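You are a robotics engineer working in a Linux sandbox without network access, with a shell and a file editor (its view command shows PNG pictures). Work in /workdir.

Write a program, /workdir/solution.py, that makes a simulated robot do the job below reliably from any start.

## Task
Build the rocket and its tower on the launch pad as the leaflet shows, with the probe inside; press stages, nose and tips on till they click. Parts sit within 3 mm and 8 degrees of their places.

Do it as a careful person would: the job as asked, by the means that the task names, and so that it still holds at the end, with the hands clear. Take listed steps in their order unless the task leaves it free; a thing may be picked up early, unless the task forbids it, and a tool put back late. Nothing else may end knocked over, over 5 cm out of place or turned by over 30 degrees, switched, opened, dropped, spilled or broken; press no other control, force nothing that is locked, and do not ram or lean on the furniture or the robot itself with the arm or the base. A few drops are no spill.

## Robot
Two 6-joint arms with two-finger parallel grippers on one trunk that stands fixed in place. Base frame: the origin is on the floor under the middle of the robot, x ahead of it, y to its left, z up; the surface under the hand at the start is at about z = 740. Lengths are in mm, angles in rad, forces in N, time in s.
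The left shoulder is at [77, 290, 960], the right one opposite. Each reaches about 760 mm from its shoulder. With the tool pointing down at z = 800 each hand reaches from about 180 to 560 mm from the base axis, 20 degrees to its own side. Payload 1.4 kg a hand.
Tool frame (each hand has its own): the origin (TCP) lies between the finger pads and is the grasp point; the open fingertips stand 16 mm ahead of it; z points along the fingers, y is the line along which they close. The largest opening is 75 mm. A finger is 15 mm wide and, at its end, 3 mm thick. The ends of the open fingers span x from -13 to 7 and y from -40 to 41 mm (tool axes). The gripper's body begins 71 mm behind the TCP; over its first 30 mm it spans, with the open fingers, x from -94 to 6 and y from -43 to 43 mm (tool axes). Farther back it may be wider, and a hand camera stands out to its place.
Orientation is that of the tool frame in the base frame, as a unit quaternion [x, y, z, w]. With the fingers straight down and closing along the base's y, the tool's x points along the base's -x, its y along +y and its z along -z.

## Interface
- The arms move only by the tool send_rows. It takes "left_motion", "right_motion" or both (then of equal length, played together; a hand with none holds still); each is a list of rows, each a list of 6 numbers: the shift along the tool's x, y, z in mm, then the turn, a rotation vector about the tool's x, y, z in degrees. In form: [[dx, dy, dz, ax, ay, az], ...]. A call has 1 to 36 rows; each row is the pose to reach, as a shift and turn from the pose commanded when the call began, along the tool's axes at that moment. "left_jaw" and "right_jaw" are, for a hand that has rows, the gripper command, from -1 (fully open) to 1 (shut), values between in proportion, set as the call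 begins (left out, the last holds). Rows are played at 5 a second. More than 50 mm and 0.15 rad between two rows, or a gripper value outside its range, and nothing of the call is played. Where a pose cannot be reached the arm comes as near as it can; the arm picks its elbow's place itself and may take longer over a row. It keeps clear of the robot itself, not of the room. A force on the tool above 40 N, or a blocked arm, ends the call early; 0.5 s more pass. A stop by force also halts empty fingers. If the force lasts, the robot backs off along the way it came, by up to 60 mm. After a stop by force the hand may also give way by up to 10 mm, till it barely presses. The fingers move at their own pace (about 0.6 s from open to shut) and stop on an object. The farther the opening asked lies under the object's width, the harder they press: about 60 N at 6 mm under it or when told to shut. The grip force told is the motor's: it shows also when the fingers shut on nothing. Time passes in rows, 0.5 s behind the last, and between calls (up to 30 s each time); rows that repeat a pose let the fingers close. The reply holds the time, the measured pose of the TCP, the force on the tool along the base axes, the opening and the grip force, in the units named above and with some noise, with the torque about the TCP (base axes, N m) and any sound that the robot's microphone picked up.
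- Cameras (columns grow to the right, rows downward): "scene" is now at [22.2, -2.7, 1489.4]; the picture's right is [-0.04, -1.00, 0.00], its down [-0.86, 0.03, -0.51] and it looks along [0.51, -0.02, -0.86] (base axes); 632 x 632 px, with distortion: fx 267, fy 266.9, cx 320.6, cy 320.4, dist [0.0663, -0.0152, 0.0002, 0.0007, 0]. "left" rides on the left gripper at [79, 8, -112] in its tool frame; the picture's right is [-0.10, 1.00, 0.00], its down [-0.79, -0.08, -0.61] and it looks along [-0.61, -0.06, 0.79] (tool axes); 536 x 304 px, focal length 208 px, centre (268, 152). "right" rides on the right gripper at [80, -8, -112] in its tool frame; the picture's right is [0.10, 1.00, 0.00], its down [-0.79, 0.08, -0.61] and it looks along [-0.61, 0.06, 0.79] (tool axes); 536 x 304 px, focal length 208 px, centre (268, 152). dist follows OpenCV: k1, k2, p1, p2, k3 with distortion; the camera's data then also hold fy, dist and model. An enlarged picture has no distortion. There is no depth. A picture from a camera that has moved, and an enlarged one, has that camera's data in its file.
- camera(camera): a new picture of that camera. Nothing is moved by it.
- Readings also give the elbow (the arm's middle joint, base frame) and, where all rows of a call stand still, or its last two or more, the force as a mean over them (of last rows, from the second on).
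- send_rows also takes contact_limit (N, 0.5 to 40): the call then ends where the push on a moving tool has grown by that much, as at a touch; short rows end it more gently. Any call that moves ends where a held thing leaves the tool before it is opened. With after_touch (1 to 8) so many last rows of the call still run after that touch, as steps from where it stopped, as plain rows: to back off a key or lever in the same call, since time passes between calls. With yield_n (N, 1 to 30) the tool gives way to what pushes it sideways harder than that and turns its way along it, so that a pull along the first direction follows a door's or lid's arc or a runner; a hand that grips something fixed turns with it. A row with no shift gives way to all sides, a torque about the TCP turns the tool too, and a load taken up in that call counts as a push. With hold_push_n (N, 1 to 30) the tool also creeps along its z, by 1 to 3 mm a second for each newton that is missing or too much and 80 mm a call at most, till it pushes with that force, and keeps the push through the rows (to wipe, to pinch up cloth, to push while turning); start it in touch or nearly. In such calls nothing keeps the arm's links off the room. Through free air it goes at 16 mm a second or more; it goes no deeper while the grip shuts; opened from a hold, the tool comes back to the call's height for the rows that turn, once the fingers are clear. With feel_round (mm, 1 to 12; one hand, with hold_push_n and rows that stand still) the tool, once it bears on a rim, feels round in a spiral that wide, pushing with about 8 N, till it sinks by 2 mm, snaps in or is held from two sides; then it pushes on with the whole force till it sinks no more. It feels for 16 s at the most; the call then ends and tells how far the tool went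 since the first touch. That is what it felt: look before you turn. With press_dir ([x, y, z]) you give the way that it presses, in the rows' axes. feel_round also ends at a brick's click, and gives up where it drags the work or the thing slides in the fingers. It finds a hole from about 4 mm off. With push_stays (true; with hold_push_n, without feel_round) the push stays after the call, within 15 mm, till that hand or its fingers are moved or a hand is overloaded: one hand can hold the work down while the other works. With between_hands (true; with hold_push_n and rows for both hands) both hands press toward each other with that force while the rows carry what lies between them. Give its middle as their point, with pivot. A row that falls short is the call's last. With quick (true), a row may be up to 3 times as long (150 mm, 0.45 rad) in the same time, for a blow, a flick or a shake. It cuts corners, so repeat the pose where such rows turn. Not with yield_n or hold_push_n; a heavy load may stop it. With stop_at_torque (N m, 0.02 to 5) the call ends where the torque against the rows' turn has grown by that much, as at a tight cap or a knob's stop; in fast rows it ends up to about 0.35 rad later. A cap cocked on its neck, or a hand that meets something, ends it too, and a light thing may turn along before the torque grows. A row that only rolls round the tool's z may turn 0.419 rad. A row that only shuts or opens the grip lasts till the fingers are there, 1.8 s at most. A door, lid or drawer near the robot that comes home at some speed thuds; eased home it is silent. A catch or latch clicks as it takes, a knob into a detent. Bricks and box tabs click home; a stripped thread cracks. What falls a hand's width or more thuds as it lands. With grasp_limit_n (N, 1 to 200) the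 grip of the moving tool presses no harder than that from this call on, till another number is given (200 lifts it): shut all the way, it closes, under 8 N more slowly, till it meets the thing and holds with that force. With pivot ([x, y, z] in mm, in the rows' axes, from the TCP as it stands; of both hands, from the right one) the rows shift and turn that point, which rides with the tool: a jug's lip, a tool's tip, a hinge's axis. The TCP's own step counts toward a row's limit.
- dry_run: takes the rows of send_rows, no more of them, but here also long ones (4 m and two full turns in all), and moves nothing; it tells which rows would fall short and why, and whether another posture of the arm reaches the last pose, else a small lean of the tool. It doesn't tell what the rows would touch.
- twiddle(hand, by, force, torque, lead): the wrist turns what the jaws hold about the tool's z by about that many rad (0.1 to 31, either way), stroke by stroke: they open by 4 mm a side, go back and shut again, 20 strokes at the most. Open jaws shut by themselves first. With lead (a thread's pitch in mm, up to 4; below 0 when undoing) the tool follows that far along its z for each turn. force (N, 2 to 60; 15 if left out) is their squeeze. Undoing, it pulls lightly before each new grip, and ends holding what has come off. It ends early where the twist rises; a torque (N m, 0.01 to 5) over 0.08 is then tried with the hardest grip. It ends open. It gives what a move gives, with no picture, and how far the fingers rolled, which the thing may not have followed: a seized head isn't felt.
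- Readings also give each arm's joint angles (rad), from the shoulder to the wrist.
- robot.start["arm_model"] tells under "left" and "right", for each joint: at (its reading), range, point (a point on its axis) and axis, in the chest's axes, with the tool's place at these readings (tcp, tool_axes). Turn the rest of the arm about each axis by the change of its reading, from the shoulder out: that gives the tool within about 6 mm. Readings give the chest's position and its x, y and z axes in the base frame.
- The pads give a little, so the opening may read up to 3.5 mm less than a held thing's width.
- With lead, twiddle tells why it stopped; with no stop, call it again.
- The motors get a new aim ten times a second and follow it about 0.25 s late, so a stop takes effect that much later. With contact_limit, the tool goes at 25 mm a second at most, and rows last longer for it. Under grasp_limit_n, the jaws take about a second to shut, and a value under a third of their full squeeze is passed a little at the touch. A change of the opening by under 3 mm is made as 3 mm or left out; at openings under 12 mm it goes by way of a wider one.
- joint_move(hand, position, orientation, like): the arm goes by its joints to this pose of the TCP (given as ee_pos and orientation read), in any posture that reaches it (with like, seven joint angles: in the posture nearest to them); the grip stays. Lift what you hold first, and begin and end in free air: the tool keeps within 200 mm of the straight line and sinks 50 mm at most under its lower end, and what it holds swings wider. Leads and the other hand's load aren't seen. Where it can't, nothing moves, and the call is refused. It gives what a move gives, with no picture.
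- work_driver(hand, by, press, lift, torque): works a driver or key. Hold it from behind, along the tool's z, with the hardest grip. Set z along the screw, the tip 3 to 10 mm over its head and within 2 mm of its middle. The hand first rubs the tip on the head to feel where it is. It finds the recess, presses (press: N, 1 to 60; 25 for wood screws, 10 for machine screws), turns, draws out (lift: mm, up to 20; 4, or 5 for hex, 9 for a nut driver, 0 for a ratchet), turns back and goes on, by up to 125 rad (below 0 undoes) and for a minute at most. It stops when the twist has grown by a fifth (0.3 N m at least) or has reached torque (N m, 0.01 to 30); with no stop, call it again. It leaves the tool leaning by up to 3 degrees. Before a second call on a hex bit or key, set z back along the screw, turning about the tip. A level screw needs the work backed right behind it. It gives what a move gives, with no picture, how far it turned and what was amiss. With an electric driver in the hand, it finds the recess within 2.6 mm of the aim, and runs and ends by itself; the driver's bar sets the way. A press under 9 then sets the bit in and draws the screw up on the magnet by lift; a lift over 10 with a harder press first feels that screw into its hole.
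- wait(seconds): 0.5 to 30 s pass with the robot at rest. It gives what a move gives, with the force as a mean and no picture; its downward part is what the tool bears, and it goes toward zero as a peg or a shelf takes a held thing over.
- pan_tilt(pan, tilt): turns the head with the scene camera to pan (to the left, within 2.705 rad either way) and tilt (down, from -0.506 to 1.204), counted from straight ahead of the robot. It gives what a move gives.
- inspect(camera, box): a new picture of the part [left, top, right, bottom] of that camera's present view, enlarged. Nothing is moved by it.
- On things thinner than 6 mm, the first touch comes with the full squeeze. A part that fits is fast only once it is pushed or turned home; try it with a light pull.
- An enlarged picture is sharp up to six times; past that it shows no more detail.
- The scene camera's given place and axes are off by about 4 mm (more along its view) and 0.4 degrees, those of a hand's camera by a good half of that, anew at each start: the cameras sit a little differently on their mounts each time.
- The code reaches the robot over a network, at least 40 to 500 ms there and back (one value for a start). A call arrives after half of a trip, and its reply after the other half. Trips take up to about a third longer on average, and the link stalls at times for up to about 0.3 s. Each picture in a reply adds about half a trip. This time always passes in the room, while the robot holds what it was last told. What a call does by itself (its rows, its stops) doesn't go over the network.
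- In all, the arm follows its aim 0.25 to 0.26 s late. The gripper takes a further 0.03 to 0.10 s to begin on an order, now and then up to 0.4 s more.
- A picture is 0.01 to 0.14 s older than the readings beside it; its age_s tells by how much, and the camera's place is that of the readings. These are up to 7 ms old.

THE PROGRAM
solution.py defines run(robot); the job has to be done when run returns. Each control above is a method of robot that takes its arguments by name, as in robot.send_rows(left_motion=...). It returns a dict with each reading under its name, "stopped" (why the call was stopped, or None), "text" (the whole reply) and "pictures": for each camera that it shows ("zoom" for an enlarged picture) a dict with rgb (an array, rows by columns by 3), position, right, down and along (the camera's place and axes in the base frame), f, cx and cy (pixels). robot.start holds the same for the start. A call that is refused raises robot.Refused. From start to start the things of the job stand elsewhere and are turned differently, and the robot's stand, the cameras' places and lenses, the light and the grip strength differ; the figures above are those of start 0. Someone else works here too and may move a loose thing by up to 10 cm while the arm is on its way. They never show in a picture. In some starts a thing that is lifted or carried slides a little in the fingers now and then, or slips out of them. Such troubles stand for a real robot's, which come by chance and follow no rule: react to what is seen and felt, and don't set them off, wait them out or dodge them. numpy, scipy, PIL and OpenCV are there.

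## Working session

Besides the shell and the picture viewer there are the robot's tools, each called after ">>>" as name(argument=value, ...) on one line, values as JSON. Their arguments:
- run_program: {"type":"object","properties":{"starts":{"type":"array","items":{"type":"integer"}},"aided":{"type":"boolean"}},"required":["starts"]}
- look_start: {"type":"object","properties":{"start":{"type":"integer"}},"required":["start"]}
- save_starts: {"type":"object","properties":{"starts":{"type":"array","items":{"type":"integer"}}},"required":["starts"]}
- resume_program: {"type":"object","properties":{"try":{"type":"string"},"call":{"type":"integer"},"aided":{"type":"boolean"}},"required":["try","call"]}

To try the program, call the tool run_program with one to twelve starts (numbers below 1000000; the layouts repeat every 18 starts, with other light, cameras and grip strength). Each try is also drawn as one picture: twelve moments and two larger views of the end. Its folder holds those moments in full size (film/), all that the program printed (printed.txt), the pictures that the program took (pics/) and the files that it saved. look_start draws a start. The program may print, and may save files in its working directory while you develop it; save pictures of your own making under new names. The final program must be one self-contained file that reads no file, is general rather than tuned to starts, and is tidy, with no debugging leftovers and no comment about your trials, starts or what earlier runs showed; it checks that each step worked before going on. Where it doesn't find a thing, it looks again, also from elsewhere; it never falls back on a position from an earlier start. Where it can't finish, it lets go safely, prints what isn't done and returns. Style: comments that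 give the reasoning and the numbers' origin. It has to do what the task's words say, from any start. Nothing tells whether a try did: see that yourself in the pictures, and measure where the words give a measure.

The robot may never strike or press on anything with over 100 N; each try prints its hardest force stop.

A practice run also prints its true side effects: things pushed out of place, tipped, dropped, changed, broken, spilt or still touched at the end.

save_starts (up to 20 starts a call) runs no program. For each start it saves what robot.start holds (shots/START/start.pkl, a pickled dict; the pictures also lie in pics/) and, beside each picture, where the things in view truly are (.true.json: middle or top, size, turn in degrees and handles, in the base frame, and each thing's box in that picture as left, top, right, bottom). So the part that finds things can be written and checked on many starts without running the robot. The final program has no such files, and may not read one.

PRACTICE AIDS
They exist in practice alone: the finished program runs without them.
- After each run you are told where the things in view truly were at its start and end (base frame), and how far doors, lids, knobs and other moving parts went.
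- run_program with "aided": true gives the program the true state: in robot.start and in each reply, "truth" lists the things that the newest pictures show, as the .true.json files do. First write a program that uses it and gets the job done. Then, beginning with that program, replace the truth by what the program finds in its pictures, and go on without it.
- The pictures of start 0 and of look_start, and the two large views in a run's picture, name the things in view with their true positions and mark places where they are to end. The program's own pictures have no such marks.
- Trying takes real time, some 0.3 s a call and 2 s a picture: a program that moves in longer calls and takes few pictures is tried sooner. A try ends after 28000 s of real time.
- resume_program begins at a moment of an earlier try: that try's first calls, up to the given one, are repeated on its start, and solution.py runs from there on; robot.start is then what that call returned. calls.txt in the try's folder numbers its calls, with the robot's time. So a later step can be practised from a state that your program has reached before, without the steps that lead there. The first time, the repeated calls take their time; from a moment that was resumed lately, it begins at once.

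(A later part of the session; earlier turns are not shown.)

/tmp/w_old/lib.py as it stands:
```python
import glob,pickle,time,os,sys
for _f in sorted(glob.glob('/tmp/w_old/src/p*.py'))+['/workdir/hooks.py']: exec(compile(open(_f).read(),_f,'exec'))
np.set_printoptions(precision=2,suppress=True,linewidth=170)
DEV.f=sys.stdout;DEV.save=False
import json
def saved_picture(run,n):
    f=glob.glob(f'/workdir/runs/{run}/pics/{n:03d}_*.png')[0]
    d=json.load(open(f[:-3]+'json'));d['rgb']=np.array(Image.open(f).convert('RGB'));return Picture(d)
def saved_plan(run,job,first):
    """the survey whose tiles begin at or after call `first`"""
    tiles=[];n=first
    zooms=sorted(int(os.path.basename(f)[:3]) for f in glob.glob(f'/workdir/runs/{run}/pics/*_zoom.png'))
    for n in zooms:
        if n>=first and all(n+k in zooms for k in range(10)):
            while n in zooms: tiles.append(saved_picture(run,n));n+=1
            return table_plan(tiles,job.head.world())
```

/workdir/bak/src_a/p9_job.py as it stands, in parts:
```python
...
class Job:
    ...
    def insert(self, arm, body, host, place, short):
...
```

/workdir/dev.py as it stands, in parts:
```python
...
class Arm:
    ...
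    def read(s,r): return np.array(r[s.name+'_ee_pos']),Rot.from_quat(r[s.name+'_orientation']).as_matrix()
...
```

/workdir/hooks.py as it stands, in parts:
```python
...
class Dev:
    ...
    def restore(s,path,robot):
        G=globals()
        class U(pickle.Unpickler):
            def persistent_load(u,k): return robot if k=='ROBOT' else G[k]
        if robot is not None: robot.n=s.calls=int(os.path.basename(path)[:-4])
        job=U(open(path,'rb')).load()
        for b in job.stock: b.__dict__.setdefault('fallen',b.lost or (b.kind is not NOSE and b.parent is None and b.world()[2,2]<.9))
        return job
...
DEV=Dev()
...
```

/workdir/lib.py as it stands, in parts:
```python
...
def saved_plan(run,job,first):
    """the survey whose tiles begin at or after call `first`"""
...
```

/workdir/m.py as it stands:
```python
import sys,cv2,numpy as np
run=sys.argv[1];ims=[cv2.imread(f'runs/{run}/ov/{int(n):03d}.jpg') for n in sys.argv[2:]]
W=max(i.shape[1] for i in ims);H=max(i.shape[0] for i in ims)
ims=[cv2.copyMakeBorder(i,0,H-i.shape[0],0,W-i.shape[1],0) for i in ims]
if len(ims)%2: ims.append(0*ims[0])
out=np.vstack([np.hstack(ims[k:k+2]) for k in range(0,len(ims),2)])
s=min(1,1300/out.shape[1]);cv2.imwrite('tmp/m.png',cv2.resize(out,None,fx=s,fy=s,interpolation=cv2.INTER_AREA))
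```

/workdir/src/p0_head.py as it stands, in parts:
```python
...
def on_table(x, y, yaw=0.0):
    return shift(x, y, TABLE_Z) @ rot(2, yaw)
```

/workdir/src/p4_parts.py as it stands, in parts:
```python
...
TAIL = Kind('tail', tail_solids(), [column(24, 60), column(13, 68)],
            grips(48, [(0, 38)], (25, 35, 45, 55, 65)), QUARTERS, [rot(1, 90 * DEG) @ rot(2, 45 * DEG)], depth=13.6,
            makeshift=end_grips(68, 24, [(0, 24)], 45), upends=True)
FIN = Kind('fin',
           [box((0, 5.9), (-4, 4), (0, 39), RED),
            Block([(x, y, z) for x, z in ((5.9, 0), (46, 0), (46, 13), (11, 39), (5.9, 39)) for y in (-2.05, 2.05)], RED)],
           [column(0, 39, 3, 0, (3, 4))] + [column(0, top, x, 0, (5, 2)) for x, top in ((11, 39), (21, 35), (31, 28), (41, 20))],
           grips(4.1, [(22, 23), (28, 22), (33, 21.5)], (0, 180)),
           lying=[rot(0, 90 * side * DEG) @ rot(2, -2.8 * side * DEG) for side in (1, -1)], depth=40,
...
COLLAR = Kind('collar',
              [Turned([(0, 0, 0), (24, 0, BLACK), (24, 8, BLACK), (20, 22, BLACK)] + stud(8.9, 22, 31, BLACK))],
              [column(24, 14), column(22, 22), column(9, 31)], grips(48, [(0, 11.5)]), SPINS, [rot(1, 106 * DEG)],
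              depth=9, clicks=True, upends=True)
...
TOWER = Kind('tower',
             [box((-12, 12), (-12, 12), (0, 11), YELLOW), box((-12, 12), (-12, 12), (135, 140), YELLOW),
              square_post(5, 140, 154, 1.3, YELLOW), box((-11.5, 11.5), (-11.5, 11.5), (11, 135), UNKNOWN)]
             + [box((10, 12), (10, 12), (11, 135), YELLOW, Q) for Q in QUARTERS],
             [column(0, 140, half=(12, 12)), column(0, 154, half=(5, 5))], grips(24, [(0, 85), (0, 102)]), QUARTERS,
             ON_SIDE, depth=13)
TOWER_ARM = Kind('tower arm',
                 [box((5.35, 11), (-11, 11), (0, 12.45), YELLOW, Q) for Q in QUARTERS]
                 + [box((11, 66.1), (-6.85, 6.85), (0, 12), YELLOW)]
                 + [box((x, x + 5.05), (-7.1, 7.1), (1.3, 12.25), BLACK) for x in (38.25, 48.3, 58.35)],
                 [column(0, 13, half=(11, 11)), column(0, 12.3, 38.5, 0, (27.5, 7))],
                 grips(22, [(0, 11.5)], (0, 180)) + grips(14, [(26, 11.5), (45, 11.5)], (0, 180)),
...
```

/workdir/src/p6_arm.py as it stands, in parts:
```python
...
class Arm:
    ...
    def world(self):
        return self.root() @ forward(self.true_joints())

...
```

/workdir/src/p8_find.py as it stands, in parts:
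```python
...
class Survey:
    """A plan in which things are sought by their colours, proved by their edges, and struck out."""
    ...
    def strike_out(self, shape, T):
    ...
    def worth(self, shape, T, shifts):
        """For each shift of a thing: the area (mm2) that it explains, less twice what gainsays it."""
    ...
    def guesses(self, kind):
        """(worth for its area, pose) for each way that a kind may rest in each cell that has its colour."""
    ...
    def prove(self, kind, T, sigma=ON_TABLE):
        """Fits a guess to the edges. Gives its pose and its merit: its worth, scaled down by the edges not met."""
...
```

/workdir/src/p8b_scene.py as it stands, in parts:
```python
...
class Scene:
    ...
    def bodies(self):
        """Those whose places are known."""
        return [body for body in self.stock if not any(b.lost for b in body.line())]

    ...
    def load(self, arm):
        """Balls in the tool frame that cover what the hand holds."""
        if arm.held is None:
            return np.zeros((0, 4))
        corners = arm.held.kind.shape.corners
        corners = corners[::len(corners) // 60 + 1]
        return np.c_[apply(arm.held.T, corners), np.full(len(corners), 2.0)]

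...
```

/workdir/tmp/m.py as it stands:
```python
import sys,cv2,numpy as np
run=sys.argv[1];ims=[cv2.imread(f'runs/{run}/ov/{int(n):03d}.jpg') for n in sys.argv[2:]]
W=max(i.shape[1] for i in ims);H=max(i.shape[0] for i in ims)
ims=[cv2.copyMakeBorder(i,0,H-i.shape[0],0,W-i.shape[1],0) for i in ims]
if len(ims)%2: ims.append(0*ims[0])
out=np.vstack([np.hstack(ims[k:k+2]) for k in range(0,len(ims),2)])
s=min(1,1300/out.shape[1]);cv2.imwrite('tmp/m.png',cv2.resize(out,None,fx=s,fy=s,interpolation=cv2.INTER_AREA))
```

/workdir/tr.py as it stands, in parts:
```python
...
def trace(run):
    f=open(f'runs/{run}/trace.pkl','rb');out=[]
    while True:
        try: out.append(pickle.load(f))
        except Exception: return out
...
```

>>> resume_program(try="047_start119", call=595, aided=true)

```text
start 119: the program ran to its end; ended at 1057 s after 40 calls; force stops 0; side effects: none; picture: runs/049_start119/film.png
truly, at the start (base frame, mm): rocket tail middle [341.0, 137.0, 774.0], turned -121.0 degrees; rocket fin middle [361.0, -20.0, 766.0], turned 14.0 degrees; rocket fin middle [370.0, -55.0, 766.0], turned 14.0 degrees; rocket fin middle [379.0, -90.0, 766.0], turned 14.0 degrees; rocket fin middle [388.0, -125.0, 766.0], turned 14.0 degrees; space probe middle [626.0, 148.0, 755.0], turned 153.0 degrees; side booster middle [471.0, -394.0, 777.0], turned -119.0 degrees; side booster middle [359.0, -316.0, 777.0], turned -101.0 degrees; side booster middle [679.0, 21.0, 777.0], turned 73.0 degrees; side booster middle [550.0, -323.0, 777.0], turned 125.0 degrees; launch tower middle [656.0, 204.0, 817.0], turned -111.0 degrees; tower arm middle [632.0, -181.0, 746.0], turned -66.0 degrees; lower tank middle [521.0, 370.0, 767.0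], turned 17.0 degrees; tapered collar middle [464.0, 137.0, 755.0], turned -81.0 degrees; upper tank middle [462.0, 282.0, 759.0], turned -66.0 degrees; nose cone middle [651.0, 301.0, 758.0], turned -35.0 degrees
truly, at the end (base frame, mm): rocket tail middle [560.0, -19.0, 787.0], turned 180.0 degrees; rocket fin middle [560.0, 17.0, 792.0], turned 90.0 degrees; rocket fin middle [597.0, -19.0, 791.0], turned 0.0 degrees; rocket fin middle [524.0, -19.0, 791.0], turned 180.0 degrees; rocket fin middle [560.0, -56.0, 791.0], turned -90.0 degrees; space probe middle [626.0, 148.0, 755.0], turned 153.0 degrees; side booster middle [593.0, -52.0, 790.0], turned -142.0 degrees; side booster middle [527.0, 14.0, 790.0], turned -43.0 degrees; side booster middle [527.0, -52.0, 790.0], turned 63.0 degrees; side booster middle [594.0, 14.0, 790.0], turned -173.0 degrees; launch tower middle [656.0, 204.0, 817.0], turned -111.0 degrees; tower arm middle [632.0, -181.0, 746.0], turned -66.0 degrees; lower tank middle [560.0, -19.0, 840.0], turned -3.0 degrees; tapered collar middle [492.0, 93.0, 764.0], turned -88.0 degrees; upper tank middle [462.0, 282.0, 759.0], turned -66.0 degrees; nose cone middle [651.0, 301.0, 758.0], turned -35.0 degrees
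Setback: the collar has slipped out
Setback: the collar is not in the hand
Setback: no way is found to fit the collar
Setback: no way is found to fit the collar
Setback: no way is found to fit the collar
Setback: no way is found to fit the collar
```

```bash
cd /workdir; cut -c1-210 runs/049_start119/log.txt | head -60; ls runs/049_start119/ov runs/049_start119/ck
```

```text
== recover ['collar']
  found collar [469.31 130.3  740.  ] 1.0 was -
      pic 1 padd:23/1.00/0.1 rackk:330/0.51/1.3 finn:16/1.00/0.1 finn:37/0.83/0.2 finn:13/1.00/0.2 finn:50/0.92/0.2 taill:45/0.35/0.1 boosr:35/0.86/0.3 boosr:61/0.87/0.2 boosr:61/0.97/0.2 tipp:40/1.00/0.2 tipp:
      pic err tower arm [ -1.13 -12.35   0.22] tilt 0.0 0
== step 14 pick collar right cost 8.59 lean 53 at [463. 127. 759.] seat short 0 t 1939 call 615
    travel 84 [146 163 163 162 163 163 163 164 166 169 172 174 174 174 174 174 174 174 174 174 174 174 174 174 174 174 174 153 128 105  82  59  43  38  35  30  42  51  71  95  84  46]
      pic orient 720 0.86 [-0.02 -0.01 -0.11 -0.27  0.19 -0.01]
      pic 2 padd:135/0.75/0.1 finn:26/0.62/0.1 boosr:96/0.91/0.8 boosr:25/0.96/0.3 tipp:18/0.92/0.3 collr:116/0.95/1.2 uppek:134/0.93/0.3 probe:43/0.90/0.2 nosee:97/0.84/0.1 tower:19/0.98/0.1
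      pic 3 collr:216/0.83/0.7
      pic err collar [ 5.36 -7.23  0.5 ] tilt 0.0 0
      pic 4 collr:112/0.80/0.7
      pic err collar [ 5.32 -7.31  0.5 ] tilt 0.0 0
  centred after 1 [-0.18 -0.47 -0.23  1.43  0.87 -0.16]
  gripped 47.0
      pic 5 collr:72/0.93/0.6
      pic err collar [ 4.3  -6.96  0.79] tilt 0.25 0
  lifted True [ 0.13  0.08 -0.17  0.32  0.26 -0.14] 47.0
== step 14 deliver collar right cost 6.36 lean 52 at [559. -37. 878.] seat short 0 t 1968 call 626
    travel 39 [ 51  91 112 116 106  96  86  76  68  63  59  58  51  48  48  52  56  61  67  27]
    !! heard: thud
    !! stopped in row 9 (right hand): the held thing left the tool; the commanded pose is now the measured one
!! SETBACK the collar has slipped out
== recover []
!! SETBACK the collar is not in the hand
== recover ['collar']
      pic 6 uppek:132/0.97/0.5 probe:21/1.00/0.2 nosee:71/0.92/0.1 tower:75/0.74/0.2
    travel 62 [174 174 174 174 174 174 174 174 174 174 174 174 174 174 174 174 174 174 174 174 174 174 174 174 174 174 174 174 174 174 146]
  found collar [ 760.1  -681.32  765.29] -0.28 was -
      pic 7 rackk:331/0.58/1.2 collr:41/0.45/0.1 uppek:147/0.89/1.1 probe:45/0.68/0.3 nosee:117/0.82/1.4 tower:128/0.94/0.5 towem:184/0.86/0.4
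      pic err tower arm [ -0.87 -12.22   0.22] tilt 0.0 0
!! SETBACK no way is found to fit the collar
== recover []
!! SETBACK no way is found to fit the collar
== recover []
!! SETBACK no way is found to fit the collar
== recover []
!! SETBACK no way is found to fit the collar
end 2008 [14]
runs/049_start119/ck:
615.pkl
626.pkl
643.pkl

runs/049_start119/ov:
001.jpg
002.jpg
003.jpg
004.jpg
005.jpg
006.jpg
007.jpg
```

```bash
cd /workdir; for r in runs/0{3,4}*_start*; do case $r in runs/046*) continue;; esac; n=$(grep -c "slipped out" $r/printed.txt 2>/dev/null); calls=$(wc -l < $r/calls.txt); if [ "$n" != 0 ] && [ $calls -gt 150 ]; then echo "$r $calls: $(grep 'slipped out' $r/printed.txt | sed 's/Setback: the //;s/ has slipped out//' | tr '\n' ',') => $(tail -1 $r/printed.txt | cut -c1-40)"; fi; done; echo; for b in 030 031 032 033 034 035 036 037 038 039 040 041 042 043 044 045 047; do echo -n "$b:$(ls -d runs/${b}_* 2>/dev/null| wc -l) "; done
```

```text
runs/036_start54 907: tip, => The rocket and its tower are built.
runs/038_start56 294: tail, => Not done: tail, fin, fin, fin, fin, boos
runs/038_start71 498: tail, => Not done: tail, fin, fin, fin, fin, boos
runs/038_start83 297: fin, => Not done: fin, booster, booster, booster
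runs/040_start78 761: tower arm, => Not done: tower arm
runs/040_start80 865: tail, => The rocket and its tower are built.
runs/042_start1 376: tail, => drops [0, 13]
runs/044_start92 933: nose, => Not done: nose, tower, tower arm
runs/045_start110 1010: nose, => The rocket and its tower are built.
runs/045_start111 821: tower arm,tower arm, => The rocket and its tower are built.
runs/047_start112 736: nose, => The rocket and its tower are built.
runs/047_start113 796: collar, => The rocket and its tower are built.
runs/047_start114 188: fin, => Not done: fin, booster, booster, booster
runs/047_start119 624: collar, => Not done: collar, upper tank, probe, nos
runs/047_start120 880: tail,fin, => The rocket and its tower are built.
runs/047_start121 992: tower arm, => The rocket and its tower are built.
runs/049_start119 635: collar, => Setback: no way is found to fit the coll

030:1 031:1 032:1 033:1 034:1 035:1 036:8 037:1 038:12 039:8 040:12 041:8 042:8 043:4 044:12 045:12 047:12 
```

```bash
cd /workdir; cat > tmp/t90.py <<'P'
import pickle,glob,numpy as np,os
np.set_printoptions(precision=0,suppress=True,linewidth=200)
for f in sorted(glob.glob('runs/0[34]*/trace.pkl')):
    if not 'slipped out' in open(f.replace('trace.pkl','printed.txt')).read(): continue
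    T=[];h=open(f,'rb')
    while True:
        try:T.append(pickle.load(h))
        except EOFError:break
    for i,(n,name,k,r,ex) in enumerate(T):
        if 'left the tool' in str(r.get('stopped')):
            arm='left' if 'left_motion' in k else 'right'
            j=max(j for j in range(i) if T[j][2].get(arm+'_jaw')==1.0) if any(T[j][2].get(arm+'_jaw')==1.0 for j in range(i)) else i
            print(f[5:18],n,r['stopped'][:22],'of',len(k[arm+'_motion']),'dt %.1f'%(r['clock']-T[j][3]['clock']),'grip',np.array(T[j][3][arm+'_ee_pos']),'slip',np.array(r[arm+'_ee_pos']),'w',T[j][3][arm+'_gripper_width'],r[arm+'_gripper_width'])
P
python3 tmp/t90.py; cat src/p5_belief.py | sed -n 75,179p
```

```text
036_start54/t 562 stopped in row 6 (righ of 22 dt 5.6 grip [ 445. -382.  763.] slip [ 450. -380.  995.] w 22.5 0.0
038_start56/t 40 stopped in row 7 (left of 22 dt 5.6 grip [414. 274. 785.] slip [ 421.  270. 1031.] w 46.9 0.0
038_start71/t 321 stopped in row 7 (left of 11 dt 5.5 grip [556.  72. 803.] slip [556.  66. 859.] w 47.2 0.0
038_start83/t 156 stopped in row 6 (left of 9 dt 29.1 grip [566.  38. 792.] slip [567.  35. 876.] w 3.2 0.0
040_start78/t 747 stopped in row 6 (righ of 24 dt 8.1 grip [ 539. -176.  761.] slip [ 523. -177.  999.] w 13.0 0.0
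040_start80/t 41 stopped in row 8 (left of 24 dt 6.1 grip [349. 304. 785.] slip [ 378.  285. 1039.] w 47.0 0.0
042_start1/tr 41 stopped in row 5 (left of 5 dt 5.1 grip [571. 206. 796.] slip [590. 207. 961.] w 47.0 0.0
044_start92/t 697 stopped in row 27 (lef of 29 dt 19.7 grip [627. 372. 775.] slip [435. 215. 864.] w 39.1 0.0
045_start110/ 854 stopped in row 5 (left of 5 dt 2.4 grip [627. 374. 774.] slip [626. 374. 802.] w 39.0 0.0
045_start111/ 742 stopped in row 5 (left of 36 dt 5.7 grip [325.  96. 759.] slip [328.  92. 950.] w 21.3 0.0
045_start111/ 767 stopped in row 6 (left of 36 dt 6.0 grip [371.  94. 760.] slip [372.  94. 983.] w 13.0 0.0
046_start4/tr 351 stopped in row 14 (rig of 24 dt 6.3 grip [370. 125. 790.] slip [ 440. -102. 1088.] w 47.0 0.0
049_start119/ 627 stopped in row 9 (righ of 17 dt 5.2 grip [450. 146. 779.] slip [517.  61. 936.] w 47.0 0.0

    def __init__(self, belief, kind, parent=None, T=np.eye(4), sigma=np.zeros(6)):
        self.kind = kind
        self.built = False          # has it been put in its place, and checked there?
        self.clicked = self.fallen = False
        self.lost = parent is None
        self.doubts = 0             # pictures in a row that should have shown it and did not
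        super().__init__(belief, parent, T, sigma)

    def relabel(self, turn):
        """Turns its frame by one of the turns after which it is the same."""
        self.T, A, P = self.T @ turn, adjoint(inverse(turn)), self.belief.P
        P[self.slot] = A @ P[self.slot]
        P[:, self.slot] = P[:, self.slot] @ A.T

    def line(self):
        """It, and the bodies that it stands on."""
        return [self] + (self.parent.line() if isinstance(self.parent, Body) else [])


class Fit:
    """Moves some things as one, by a twist in the frame `pivot`, till their edges lie on those in
    a picture. `prior` is the twist's covariance. `share` is the part of the edges that is met,
    each counting as clearly as it would show; in `plain_share` all count alike."""

    FEWEST = 12     # edge points under which a picture tells nothing

    def __init__(self, picture, camera, things, moving, pivot, prior, rng):
        self.picture, self.camera, self.things, self.moving, self.pivot = picture, camera, things, moving, pivot
        self.twist, self.information = np.zeros(6), np.zeros((6, 6))
        self.share = self.plain_share = self.count = 0
        values, vectors = np.linalg.eigh(prior)
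        self.root = vectors * np.sqrt(np.maximum(values, 1e-14))    # twist = root @ (unit normal numbers)
        self.normal_twist = np.zeros(6)
        edges = self.edges(3.0)
        if edges is not None and self.blur(edges) > 1.5:
            self.search(rng)
            edges = self.edges(3.0)
        if edges is not None:
            self.refine(edges)

    def poses(self):
        M = self.pivot @ small_pose(self.twist) @ inverse(self.pivot)
        return [M @ T if i in self.moving else T for i, (_, T) in enumerate(self.things)]

    def edges(self, spacing):
        things = [(shape, T) for (shape, _), T in zip(self.things, self.poses())]
        edges = Edges(self.picture, self.camera, things, self.moving, spacing)
        return edges if len(edges.pixel) >= self.FEWEST * 3 / spacing else None

    def slopes(self, edges):
        return edges.jacobian() @ adjoint(inverse(self.camera) @ self.pivot) @ self.root

    def blur(self, edges):
        """How far (px) the edges may be off."""
        return np.sqrt((self.slopes(edges) ** 2).sum(1).mean())

    def search(self, rng):
        """Draws poses from the prior, then ever closer round the best ones."""
        edges = self.edges(5.0)
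        if edges is None:
            return
        edges.keep(rng.permutation(len(edges.pixel))[:160])
        local = apply(inverse(self.pivot) @ self.camera, edges.seen)
        to_camera = inverse(self.camera) @ self.pivot
        blur, scale, best = self.blur(edges), 1.3, np.zeros((1, 6))
        while True:
            draws = np.vstack([best, best[rng.integers(len(best), size=900)] + scale * rng.standard_normal((900, 6))])
            twists = draws @ self.root.T
            moved = local @ Rotation.from_rotvec(twists[:, :3]).as_matrix().transpose(0, 2, 1) + twists[:, None, 3:]
            pixels = self.picture.pixels(apply(to_camera, moved)).transpose(1, 0, 2)
            score = edges.score(pixels, max(1.0, 0.3 * scale * blur)) - 0.004 * (draws ** 2).sum(1)
            best = draws[np.argsort(-score)[:12]]
            if scale * blur < 2.5:
                break
            scale *= 0.5
        self.normal_twist = best[0]
        self.twist = self.root @ self.normal_twist

    def refine(self, edges):
        for reach in (4, 3, 2, 2):
            edges.place(self.camera, self.poses())
            offset, strength = edges.match(reach)
            noise = max(0.45, reach / 4)
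            # Neighbouring points share their errors: four of them count as one.
            weight = strength * (strength > 0.1) / (1 + (offset / noise) ** 2) ** 2 / noise ** 2 / 4
            J = edges.jacobian() @ adjoint(inverse(self.camera) @ self.pivot)
            # Blur lets a whole outline swell or shrink by half a pixel: a thin part's width tells nothing of its distance.
            swell = weight * edges.outward
            weighted = J.T * weight - np.outer(J.T @ swell, swell) / (swell @ edges.outward + 1 / 0.5 ** 2)
            self.information = weighted @ J
            self.pull = weighted @ offset + self.information @ self.twist
            self.normal_twist = np.linalg.solve(np.eye(6) + self.root.T @ self.information @ self.root,
                                                self.root.T @ self.pull)
            self.twist = self.root @ self.normal_twist
        met = (strength > self.picture.faintest) & (np.abs(offset) < 1.3)
        self.share, self.plain_share, self.count = np.average(met, weights=edges.clear), met.mean(), len(met)
        self.surprise = np.linalg.norm(self.normal_twist)

    def measurement(self, floor):
        """Information and pull, allowing for an error of `floor` in the shape itself."""
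        damping = np.linalg.inv(np.eye(6) + self.information * floor ** 2)
        return damping @ self.information, damping @ self.pull
```

```bash
cd /workdir; cat lib.py; cat tmp/t76.py | head -30; ls runs/049_start119/pics | grep png | tr '\n' ' '; python3 - <<'P'
import cv2
a=cv2.imread('runs/049_start119/ov/007.jpg');print(a.shape)
P
```

```text
import glob,pickle,time,os,sys
for _f in sorted(glob.glob('/workdir/src/p*.py'))+['/workdir/hooks.py']: exec(compile(open(_f).read(),_f,'exec'))
np.set_printoptions(precision=2,suppress=True,linewidth=170)
DEV.f=sys.stdout;DEV.save=False
import json
def saved_picture(run,n):
    f=glob.glob(f'/workdir/runs/{run}/pics/{n:03d}_*.png')[0]
    d=json.load(open(f[:-3]+'json'));d['rgb']=np.array(Image.open(f).convert('RGB'));return Picture(d)
def saved_plan(run,job,first):
    """the survey whose tiles begin at or after call `first`"""
    tiles=[];n=first
    zooms=sorted(int(os.path.basename(f)[:3]) for f in glob.glob(f'/workdir/runs/{run}/pics/*_zoom.png'))
    for n in zooms:
        if n>=first and all(n+k in zooms for k in range(10)):
            while n in zooms: tiles.append(saved_picture(run,n));n+=1
            return table_plan(tiles,job.head.world())
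import sys;sys.path.insert(0,'/workdir')
from lib import *
def scenes(run):
    f=open(f'runs/{run}/scenes2.pkl','rb');out=[]
    while True:
        try: out.append(pickle.load(f))
        except EOFError: return out
K={k.name:k for k in (PAD,RACK,TAIL,FIN,BOOSTER,TIP,LOWER_TANK,COLLAR,UPPER_TANK,PROBE,NOSE,TOWER,TOWER_ARM)}
def picno(run):
    return sorted(int(os.path.basename(f).split('_')[0]) for f in glob.glob(f'/workdir/runs/{run}/pics/*.png'))[3:]
if __name__=='__main__':
  rng=np.random.default_rng(0)
  for run in sys.argv[1:]:
    nos=picno(run)
    for s in scenes(run):
        b=[(i,x) for i,x in enumerate(s['bodies']) if x[0]=='tail' and x[4] and x[4][0]>200 and not x[3]]
        if not b: continue
        i,x=b[0]
        pic=saved_picture(run,nos[s['pic']])
        T0=x[1];out=[]
        for roll in (np.arange(-4,5)*10 if abs(T0[2,2])<.7 else [0]):
            T=T0@rot(2,roll*DEG)
            th=[(K[y[0]].shape,T if j==i else y[1]) for j,y in enumerate(s['bodies'])]+[(sh,s['tool']@shift(0,sd*s['opening']/2,0)) for sh,sd in zip(FINGER_SHAPES,(1,-1))]+[(PALM_SHAPE,s['tool'])]
            out.append(Fit(pic,s['cam'],th,[i],T,np.diag(spread((2,2,4),1)**2),rng).share)
        print(run,s['n'],round(T0[2,2],2),x[4][0],round(x[4][1],2),np.array(out))
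649_zoom.png 650_zoom.png 651_zoom.png 652_zoom.png 653_zoom.png 654_zoom.png 655_zoom.png 656_zoom.png 657_zoom.png 658_zoom.png 662_right.png 663_zoom.png 666_zoom.png 670_zoom.png 675_right.png 678_zoom.png 679_zoom.png 680_zoom.png 681_zoom.png 682_zoom.png 683_zoom.png 684_zoom.png 685_zoom.png 686_zoom.png 687_zoom.png (710, 1400, 3)
```

View /workdir/runs/049_start119/ov/007.jpg

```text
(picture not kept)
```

```bash
cd /workdir; awk '/call 738/{f=1} f' runs/046_start0/log.txt | grep -v "pic \|travel" | cut -c1-170 | head -70
```

```text
== step 18 deliver tower left cost 3.22 lean 76 at [509.  31. 841.] seat short 0 t 1894 call 738
    hover [ 0.89 -1.4   0.62  2.99  1.97] 25.52 False
    hover [ 1.03 -1.22  0.58  2.31  2.32] 25.71 True
    hover [ 1.57 -1.06  1.19  2.69  2.19] 25.56 False
    hover [ 2.16 -1.11  1.68  2.61  1.98] 25.73 False
    hover [ 2.87 -2.07  1.63  2.57  1.79] 25.8 False
    hover [ 2.66 -1.54  2.05  2.56  1.82] 25.38 False
    hover [ 2.4  -1.21  2.55  2.73  1.9 ] 25.19 False
    hover [ 2.26 -1.19  2.76  2.77  2.04] 25.26 False
    hover [ 2.12 -1.67  2.82  2.49  2.12] 25.34 False
    hover [ 2.1  -1.58  3.04  2.74  2.3 ] 25.23 False
    hover [ 3.15 -2.66  3.09  2.08  1.75] 25.27 False
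    hover [ 2.19 -1.64  2.81  2.4   2.46] 25.16 False
    hover [ 2.17 -2.11  3.2   2.09  2.59] 25.23 False
    hover [ 1.33 -0.56  3.11  3.05  3.04] 25.1 False
    hover [ 2.46 -2.05  3.04  2.25  2.62] 25.16 False
    hover [ 1.55 -0.49  2.74  3.34  3.28] 24.9 False
    hover [ 2.67 -1.83  2.72  2.25  2.56] 25.06 False
    hover [ 1.72 -0.56  2.38  2.84  3.14] 25.02 False
!! SETBACK the tower does not come over its seat
== recover []
== step 18 deliver tower left cost 7.23 lean 76 at [509.  31. 841.] seat short 0 t 1983 call 764
!! SETBACK the left arm did not get where it was sent
== recover []
== step 18 deliver tower left cost 11.19 lean 75 at [509.  31. 841.] seat short 0 t 2006 call 773
    slid tower 0.75 0.91 [ 0.33  0.41 -0.03 -0.64  0.54  1.83]
    hover [ 1.97 -1.49  2.15  6.98  6.  ] 26.63 False
    hover [ 2.14 -1.46  2.34  6.93  6.7 ] 27.31 True
!! SETBACK the left arm did not get where it was sent
== recover []
== step 18 deliver tower left cost 9.44 lean 76 at [ 483. -254.  826.] table short 0.0 t 2031 call 783
!! SETBACK the left arm did not get where it was sent
== recover []
== step 18 deliver tower left cost 9.54 lean 76 at [542. 324. 826.] table short 0.0 t 2050 call 791
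!! SETBACK the left arm did not get where it was sent
== recover []
== step 18 deliver tower left cost 9.63 lean 76 at [542. 315. 826.] table short 0.0 t 2069 call 799
!! SETBACK the left arm did not get where it was sent
== recover []
== step 18 deliver tower left cost 9.84 lean 76 at [ 307. -352.  826.] table short 0.0 t 2085 call 807
    slid tower 0.67 0.96 [ 2.04 -0.44 -0.22  0.71  2.25  2.39]
!! SETBACK the left arm did not get where it was sent
== recover []
== step 18 deliver tower left cost 11.38 lean 77 at [445. 167. 823.] table short 0.0 t 2109 call 815
!! SETBACK the left arm did not get where it was sent
== recover []
== step 18 deliver tower left cost 11.65 lean 77 at [541. 320. 823.] table short 0.0 t 2131 call 823
!! SETBACK the left arm did not get where it was sent
== recover []
== step 18 deliver tower left cost 11.79 lean 77 at [545. 312. 823.] table short 0.0 t 2153 call 831
!! SETBACK the left arm did not get where it was sent
== recover []
== step 18 deliver tower left cost 11.74 lean 77 at [ 482. -256.  823.] table short 0.0 t 2170 call 839
!! SETBACK the left arm did not get where it was sent
== recover []
== step 18 deliver tower left cost 11.85 lean 77 at [425. 307. 823.] table short 0.0 t 2197 call 844
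  71  31]
!! SETBACK the left arm did not get where it was sent
== recover []
== step 18 deliver tower left cost 11.99 lean 77 at [450. 168. 823.] table short 0.0 t 2217 call 852
!! SETBACK the left arm did not get where it was sent
== recover []
== step 18 deliver tower left cost 12.14 lean 77 at [ 310. -352.  823.] table short 0.0 t 2232 call 860
!! SETBACK the left arm did not get where it was sent
== recover []
== step 18 deliver tower left cost 12.17 lean 77 at [ 303. -354.  823.] table short 0.0 t 2255 call 869
    ## 874 send_rows left hand out of reach, approached as far as the arm can: row 3 (row 3: the arm would meet the robot's body; short by 4.0 mm and 0.017 rad)
!! SETBACK the left arm was stopped on its way
== recover []
== step 18 deliver tower left cost 12.49 lean 77 at [425. 292. 822.] table short 0.0 t 2271 call 877
```

```bash
cd /workdir; cat tmp/tc.py; python3 tmp/tc.py 046_start0 737 745; python3 tmp/tc.py 046_start0 762 770; python3 tmp/tc.py 046_start0 784 790; grep -n "Q_MIN\|Q_MAX" src/p2_kinematics.py | head
```

```text
import sys;sys.path.insert(0,'/workdir')
from tr import *
np.set_printoptions(precision=1,suppress=True,linewidth=220,formatter={'float':lambda x:'%5.1f'%x})
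D=np.pi/180
for n,name,k,r,e in trace(sys.argv[1]):
    if int(sys.argv[2])<=n<=int(sys.argv[3]):
        if e:
            arm,q0,aim0,path=e;q=joints(r,arm)
            print(n,arm[0],len(path),'t%.1f'%r['clock'],'pos',np.array(r[arm+'_ee_pos']),'q',q/D,'aim-q',(path[-1]-q)/D,'F',np.array(r[arm+'_contact_force']),'w',r[arm+'_gripper_width'],[l for l in r['text'].split('\n') if l.startswith(('heard','stopped'))])
        elif name=='joint_move':
            arm=k['hand'];print(n,name,'t%.1f'%r['clock'],'pos',np.array(r[arm+'_ee_pos']),'q',joints(r,arm)/D,'F',np.array(r[arm+'_contact_force']),[l for l in r['text'].split('\n') if l.startswith(('heard','stopped'))])
        else: print(n,name,[l for l in r['text'].split('\n') if l.startswith(('heard','stopped'))])
737 l 5 t1407.1 pos [403.8 312.7 785.0] q [  8.4  46.5  -1.3 -33.7  -5.4  29.9] aim-q [ -0.2   0.1  -0.5   0.5  -0.1  -0.0] F [  1.2   0.3  -0.5] w 23.2 []
738 inspect []
739 l 36 t1415.2 pos [511.0  24.8 969.5] q [-15.8  34.3  -4.2 -76.9 -67.1 -41.3] aim-q [ -0.4   1.1   1.3  -2.6  -1.5  -1.2] F [ -0.5   1.0   1.0] w 23.2 []
740 l 7 t1417.1 pos [511.4  22.2 881.4] q [-15.9  42.9   4.4 -95.6 -68.1 -41.9] aim-q [ -0.1   0.1   0.3  -0.1   0.2   0.0] F [  2.3  -0.1   0.0] w 23.2 []
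741 joint_move t1417.9 pos [511.7  22.7 881.6] q [-15.8  42.9   4.4 -95.6 -68.1 -41.9] F [ -0.6   0.2  -0.2] []
742 camera []
743 inspect []
744 l 5 t1420.5 pos [512.9  20.7 880.4] q [-15.8  43.6   5.0 -99.3 -69.3 -40.7] aim-q [ -0.3   1.5   0.4   1.0   1.3  -1.1] F [  1.2   0.3   4.5] w 23.2 []
745 inspect []
762 l 5 t1448.3 pos [515.5  23.8 879.2] q [-14.9  45.6   2.3 -97.2 -72.6 -42.0] aim-q [ -0.9   0.8   1.1   0.8   3.2  -0.6] F [ -0.6   3.9   5.6] w 23.2 []
763 l 9 t1450.7 pos [513.9  24.4 936.3] q [-14.8  39.6  -1.9 -85.8 -72.9 -42.0] aim-q [ -0.4  -0.5   0.3  -1.0   0.3  -0.0] F [  3.3   0.5   0.1] w 23.2 []
764 camera []
765 l 11 t1453.7 pos [498.2  22.0 880.2] q [-16.0  42.7   4.7 -93.0 -69.9 -39.3] aim-q [ -0.1   0.4  -0.2  -2.1   2.0  -2.7] F [ -2.1   1.8   3.2] w 23.2 []
766 joint_move t1454.5 pos [498.0  22.3 881.1] q [-15.9  42.6   4.7 -93.1 -70.1 -39.1] F [ -0.7   0.6   1.4] []
767 camera []
768 inspect []
769 l 7 t1457.1 pos [497.6  24.9 878.5] q [-15.2  43.9   5.1 -95.9 -73.2 -39.4] aim-q [ -0.4   1.2  -0.0  -1.5   5.5  -2.8] F [ -3.9   2.8   6.9] w 23.2 []
770 l 7 t1459.1 pos [495.5  16.4 878.8] q [-16.0  44.5   4.8 -97.3 -74.2 -40.1] aim-q [ -0.1   0.5   0.3  -0.1   6.5  -2.2] F [ -3.2  -0.3   5.0] w 23.2 []
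784 l 24 t1481.6 pos [476.7 -270.5 879.0] q [-56.6  63.5 -21.6 -123.1  12.4   2.4] aim-q [  0.6  -0.6  -0.1   4.4  -0.5   0.3] F [  2.1  -3.6  -0.1] w 23.2 []
785 camera []
786 inspect []
787 l 8 t1484.2 pos [482.9 -275.1 877.7] q [-56.3  65.6 -24.0 -124.3  12.1   2.8] aim-q [  0.8   0.4   1.9   3.1  -0.0   0.0] F [  0.0  -2.5   2.6] w 23.2 []
788 l 10 t1486.8 pos [483.3 -274.9 877.5] q [-56.2  65.9 -23.3 -126.4  11.9   2.8] aim-q [  0.6   0.1   1.2   5.1   0.2   0.0] F [  2.5  -4.3   1.1] w 23.2 []
789 joint_move t1487.6 pos [483.4 -275.5 878.8] q [-56.2  65.9 -23.4 -126.6  11.8   2.8] F [ -0.3   1.1   0.3] []
790 l 9 t1490.0 pos [481.8 -272.0 924.1] q [-56.2  59.3 -24.1 -116.9  11.8   2.8] aim-q [  0.2  -0.3  -0.4  -1.7  -0.0  -0.0] F [ -1.1   2.7  -0.5] w 23.2 []
6:Q_MIN = np.array([-2.0, -1.5, -1.25, -3.1, -1.53, -2.05])   # the elbow stays 5 degrees from straight
7:Q_MAX = np.array([2.0, 2.05, 1.48, -0.075, 1.53, 2.05])
```

```bash
cd /workdir; awk '/DROP tower /{f=1} f' runs/046_start0/log.txt | grep -v "travel" | cut -c1-200 | head -48 | grep -v "pic orient"
```

```text
== DROP tower [546.28 278.87 958.72] call 694
    !! heard: thud
!! SETBACK DROP tower
== recover []
!! SETBACK the tower is not in the hand
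== recover ['tower']
      pic 208 padd:21/1.00/0.3 boosr:31/0.87/0.2 tipp:14/0.93/0.1 lowek:52/0.91/0.2 collr:30/0.40/0.1 nosee:67/0.94/0.2
  found booster [326.59 217.71 740.  ] 1.0 was [331.03 223.35 739.99]
  found tower [345.95 254.43 752.  ] -0.0 was -
      pic 209 padd:21/1.00/0.3 rackk:253/0.76/0.1 finn:112/1.00/0.1 finn:76/0.68/0.1 finn:66/0.75/0.1 finn:67/0.69/0.0 boosr:105/0.97/0.1 boosr:31/0.87/0.2 boosr:103/0.89/0.0 tipp:31/1.00/0.1 tipp:33/
      pic err tower arm [-0.88  0.21  0.23] tilt 0.0 0
== step 18 pick tower arm left cost 15.26 lean -7 at [441. 277. 760.] table short 0.0 t 1839 call 709
      pic 210 boosr:135/0.96/1.0 tower:164/0.33/0.2 towem:181/0.63/0.6
      pic err tower arm [ 0.08 -0.71  0.23] tilt 0.0 0
      pic 211 towem:338/0.76/2.0
      pic err tower arm [-0.06 -0.5   0.24] tilt 0.0 0
  centred after 0 [ 0.01 -0.08 -0.37  0.02 -0.68 -0.94]
  gripped 13.0
      pic 212 towem:247/0.82/0.9
      pic err tower arm [-1.17  0.44  0.06] tilt 0.51 0
  lifted True [ 0.11 -0.21  0.34  0.52 -0.32  0.03] 13.0
== step 18 deliver tower arm left cost 9.44 lean -8 at [462. 427. 761.] table short 0.0 t 1860 call 717
    !! heard: thud
      pic 213 rackk:36/0.80/0.0 boosr:43/0.88/0.3 uppek:88/0.98/0.5 tower:122/0.19/0.3 towem:156/0.86/0.3
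      pic err tower arm [-0.99  0.91 -0.62] tilt 0.24 1
      pic 214 towem:294/0.95/0.9
      pic err tower arm [-0.93  0.91 -0.6 ] tilt 0.14 1
  put down [ 0.07 -0.19  0.02  1.06 -0.61 -0.29] [-1.5, -0.4, 1.7]
      pic 215 towem:415/0.78/0.5
      pic err tower arm [-1.42  0.84  0.23] tilt 0.0 0
== step 18 pick tower left cost 6.05 lean -8 at [437. 304. 761.] seat short 0 t 1878 call 726
      pic 216 probe:46/0.96/0.6 nosee:34/0.79/0.4 tower:184/0.11/0.0 towem:80/0.95/0.3
      pic err tower arm [-1.42  0.72  0.23] tilt 0.0 0
    slid tower 0.08 0.69 [-11.46  -0.01   0.37  -0.83   7.16  -4.63]
      pic 217 tower:272/0.69/4.1
== step 18 pick tower left cost 5.49 lean -15 at [406. 315. 761.] seat short 0 t 1883 call 729
      pic 218 probe:46/0.95/0.1 nosee:41/0.72/0.2 tower:220/0.63/0.5
      pic 219 tower:215/0.61/1.0
      pic 220 tower:159/0.85/0.7
  centred after 1 [-0.95  0.03  0.41 -1.1   0.36 -0.55]
  gripped 23.2
      pic 221 tower:97/0.92/0.3
  lifted True [-0.04  0.06  0.2   0.04 -0.1  -0.03] 23.2
== step 18 deliver tower left cost 3.22 lean 76 at [509.  31. 841.] seat short 0 t 1894 call 738
```

```bash
cd /workdir; python3 m.py 046_start0 218 221 223 224
```

```text
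(no output)
```

View /workdir/tmp/m.png

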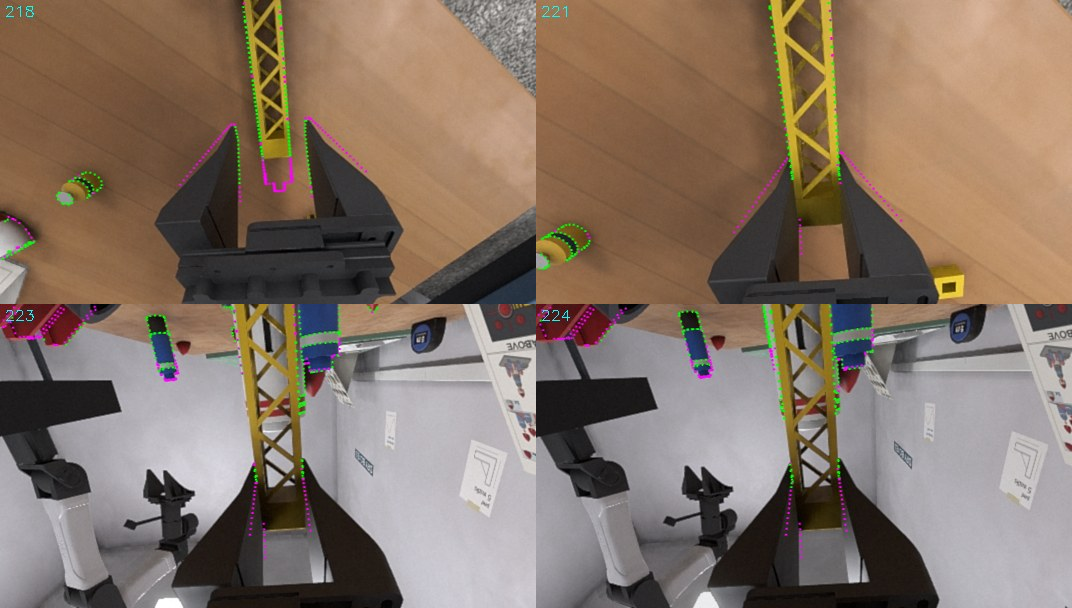

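```bash
cd /workdir; sed -n 1,168p src/p1_shapes.py | grep -n "TOPS\|WALLS\|class \|def \|corners" | cut -c1-220; sed -n '/^TOPS/,/^class/p' src/p1_shapes.py | head -20; cat > tmp/t91.py <<'P'
import sys;sys.path.insert(0,'/workdir')
from lib import *
job=DEV.restore('runs/049_start119/ck/643.pkl',None)
plan=saved_plan('049_start119',job,678)
b=[b for b in job.stock if b.kind is COLLAR][0];b.lost=True
s=Survey(plan,job.rng,job.pad.world(),{COLLAR})
for x in job.bodies(): s.strike_out(x.kind.shape,x.world())
g=sorted(s.guesses(COLLAR),key=lambda g:-g[0])
for w,T in g[:8]: print(round(w,2),T[:3,3],round(T[2,2],2),s.prove(COLLAR,T)[0],s.last)
print(plan.rgb[352,604],plan.rgb[372,625],plan.rgb[350,660],plan.rgb[240,650])
im=np.hstack([plan.rgb[150:420,560:840]]+[np.dstack([255*m[150:420,560:840]]*3) for m in (s.unexplained,s.like[BLACK],s.like[SLATE])])
Image.fromarray(im.clip(0,255).astype('u1')).save('tmp/m.png')
for k in (FIN,TAIL,COLLAR,TOWER,TOWER_ARM):
    t=time.time()
    for _ in range(50): s.worth(k.shape,on_table(400,0,.3)@k.rests[1],np.zeros((1,2)))
    print(k.name,(time.time()-t)*20,'ms',len(k.shape.corners))
P
OMP_NUM_THREADS=1 python3 tmp/t91.py
```

```text
10:WALLS = np.array([(0, 0, 0), (135, 98, 31), (108, 77, 52), (159, 149, 143), (118, 36, 32), (41, 65, 121), (39, 32, 29),
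13:TOPS = np.array([(0, 0, 0), (205, 163, 74), (154, 113, 77), (220, 219, 218), (169, 44, 46), (51, 94, 180), (56, 55, 56),
19:def fractions(length):
24:class Turned:
28:    def __init__(self, outline, at=(0, 0)):
37:    def arc(self, k, start, end):
42:    def fixed_edges(self):
45:    def outline_edges(self, eye):
64:    def hit(self, eye, rays):
84:    def corners(self):
90:class Block:
93:    def __init__(self, points, colour):
98:    def fixed_edges(self):
109:    def outline_edges(self, eye):
112:    def hit(self, eye, rays):
120:    def corners(self):
124:def box(xs, ys, zs, colour, place=np.eye(4)):
128:def prism(outline, zs, colour, place=np.eye(4)):
132:def square_post(half, z0, z1, bevel, colour):
141:class Shape:
144:    def __init__(self, solids):
146:        self.corners = np.vstack([s.corners() for s in solids])
147:        self.centre = (self.corners.min(0) + self.corners.max(0)) / 2
148:        self.radius = np.linalg.norm(self.corners - self.centre, axis=1).max() + 0.5
152:    def edges(self, eye):
157:    def hit(self, eye, rays):
161:def first_hit(hits):
TOPS = np.array([(0, 0, 0), (205, 163, 74), (154, 113, 77), (220, 219, 218), (169, 44, 46), (51, 94, 180), (56, 55, 56),
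                 (220, 183, 46), (36, 40, 66), (171, 170, 173), (92, 93, 101), (108, 106, 112), (48, 47, 48),
                 (205, 163, 74)], np.float32)
EDGE_STEP = 1.6     # mm between the points at which an edge is looked for


def fractions(length):
    n = int(length / EDGE_STEP + 0.37) + 1
    return (np.arange(n) + 0.5) / n


class Turned:
0.62 [ 766.1 -682.3  740. ] 1.0 0.0 (np.float64(0.6410574340820313), np.float64(0.3638936446478001))
0.61 [ 770.02 -682.3   740.  ] 1.0 0.0 (np.float64(0.6349247233072917), np.float64(0.18290612858162408))
0.55 [ 754.35 -674.47  771.  ] -1.0 0.0 (np.float64(0.6974506867237581), np.float64(0.3508768552611233))
0.54 [ 747.72 -669.8   765.29] -0.28 0.0 (np.float64(0.71207275390625), np.float64(0.33177482046467144))
0.54 [ 745.72 -673.36  765.29] -0.28 0.0 (np.float64(0.7260911954159769), np.float64(0.3648174014585106))
0.54 [ 760.29 -682.37  765.29] -0.28 0.0 (np.float64(0.7018827660683474), np.float64(0.44343937133303346))
0.54 [ 759.46 -677.22  765.29] -0.28 0.0 (np.float64(0.7420006269290125), np.float64(0.44156028259982705))
0.54 [ 763.85 -673.36  765.29] -0.28 421.2450539309635 (np.float64(0.6909256985313014), np.float64(0.5388457589552672))
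[67.23 67.53 71.35] [48.91 44.61 44.51] [79.84 81.32 88.16] [77.57 77.96 83.48]
fin 0.46127796173095703 ms 18
tail 1.7022085189819336 ms 332
collar 0.5096292495727539 ms 96
tower 0.9077644348144531 ms 68
tower arm 0.8801937103271484 ms 64
```

View /workdir/tmp/m.png

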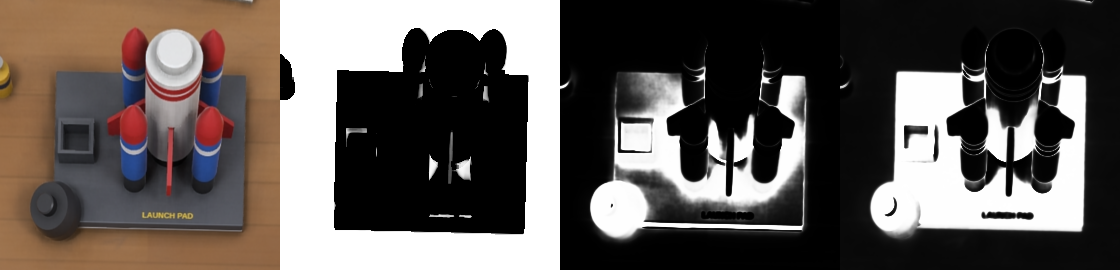

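```bash
cd /workdir; python3 - <<'P'
import cv2,numpy as np
a=cv2.imread('runs/046_start0/ov/209.jpg')[330:630,280:680]
b=cv2.imread('runs/046_start0/ov/210.jpg');c=cv2.imread('runs/046_start0/ov/216.jpg')
a=cv2.resize(a,(405,304))
cv2.imwrite('tmp/m.png',np.hstack([a,b,c]))
P
```

```text
(no output)
```

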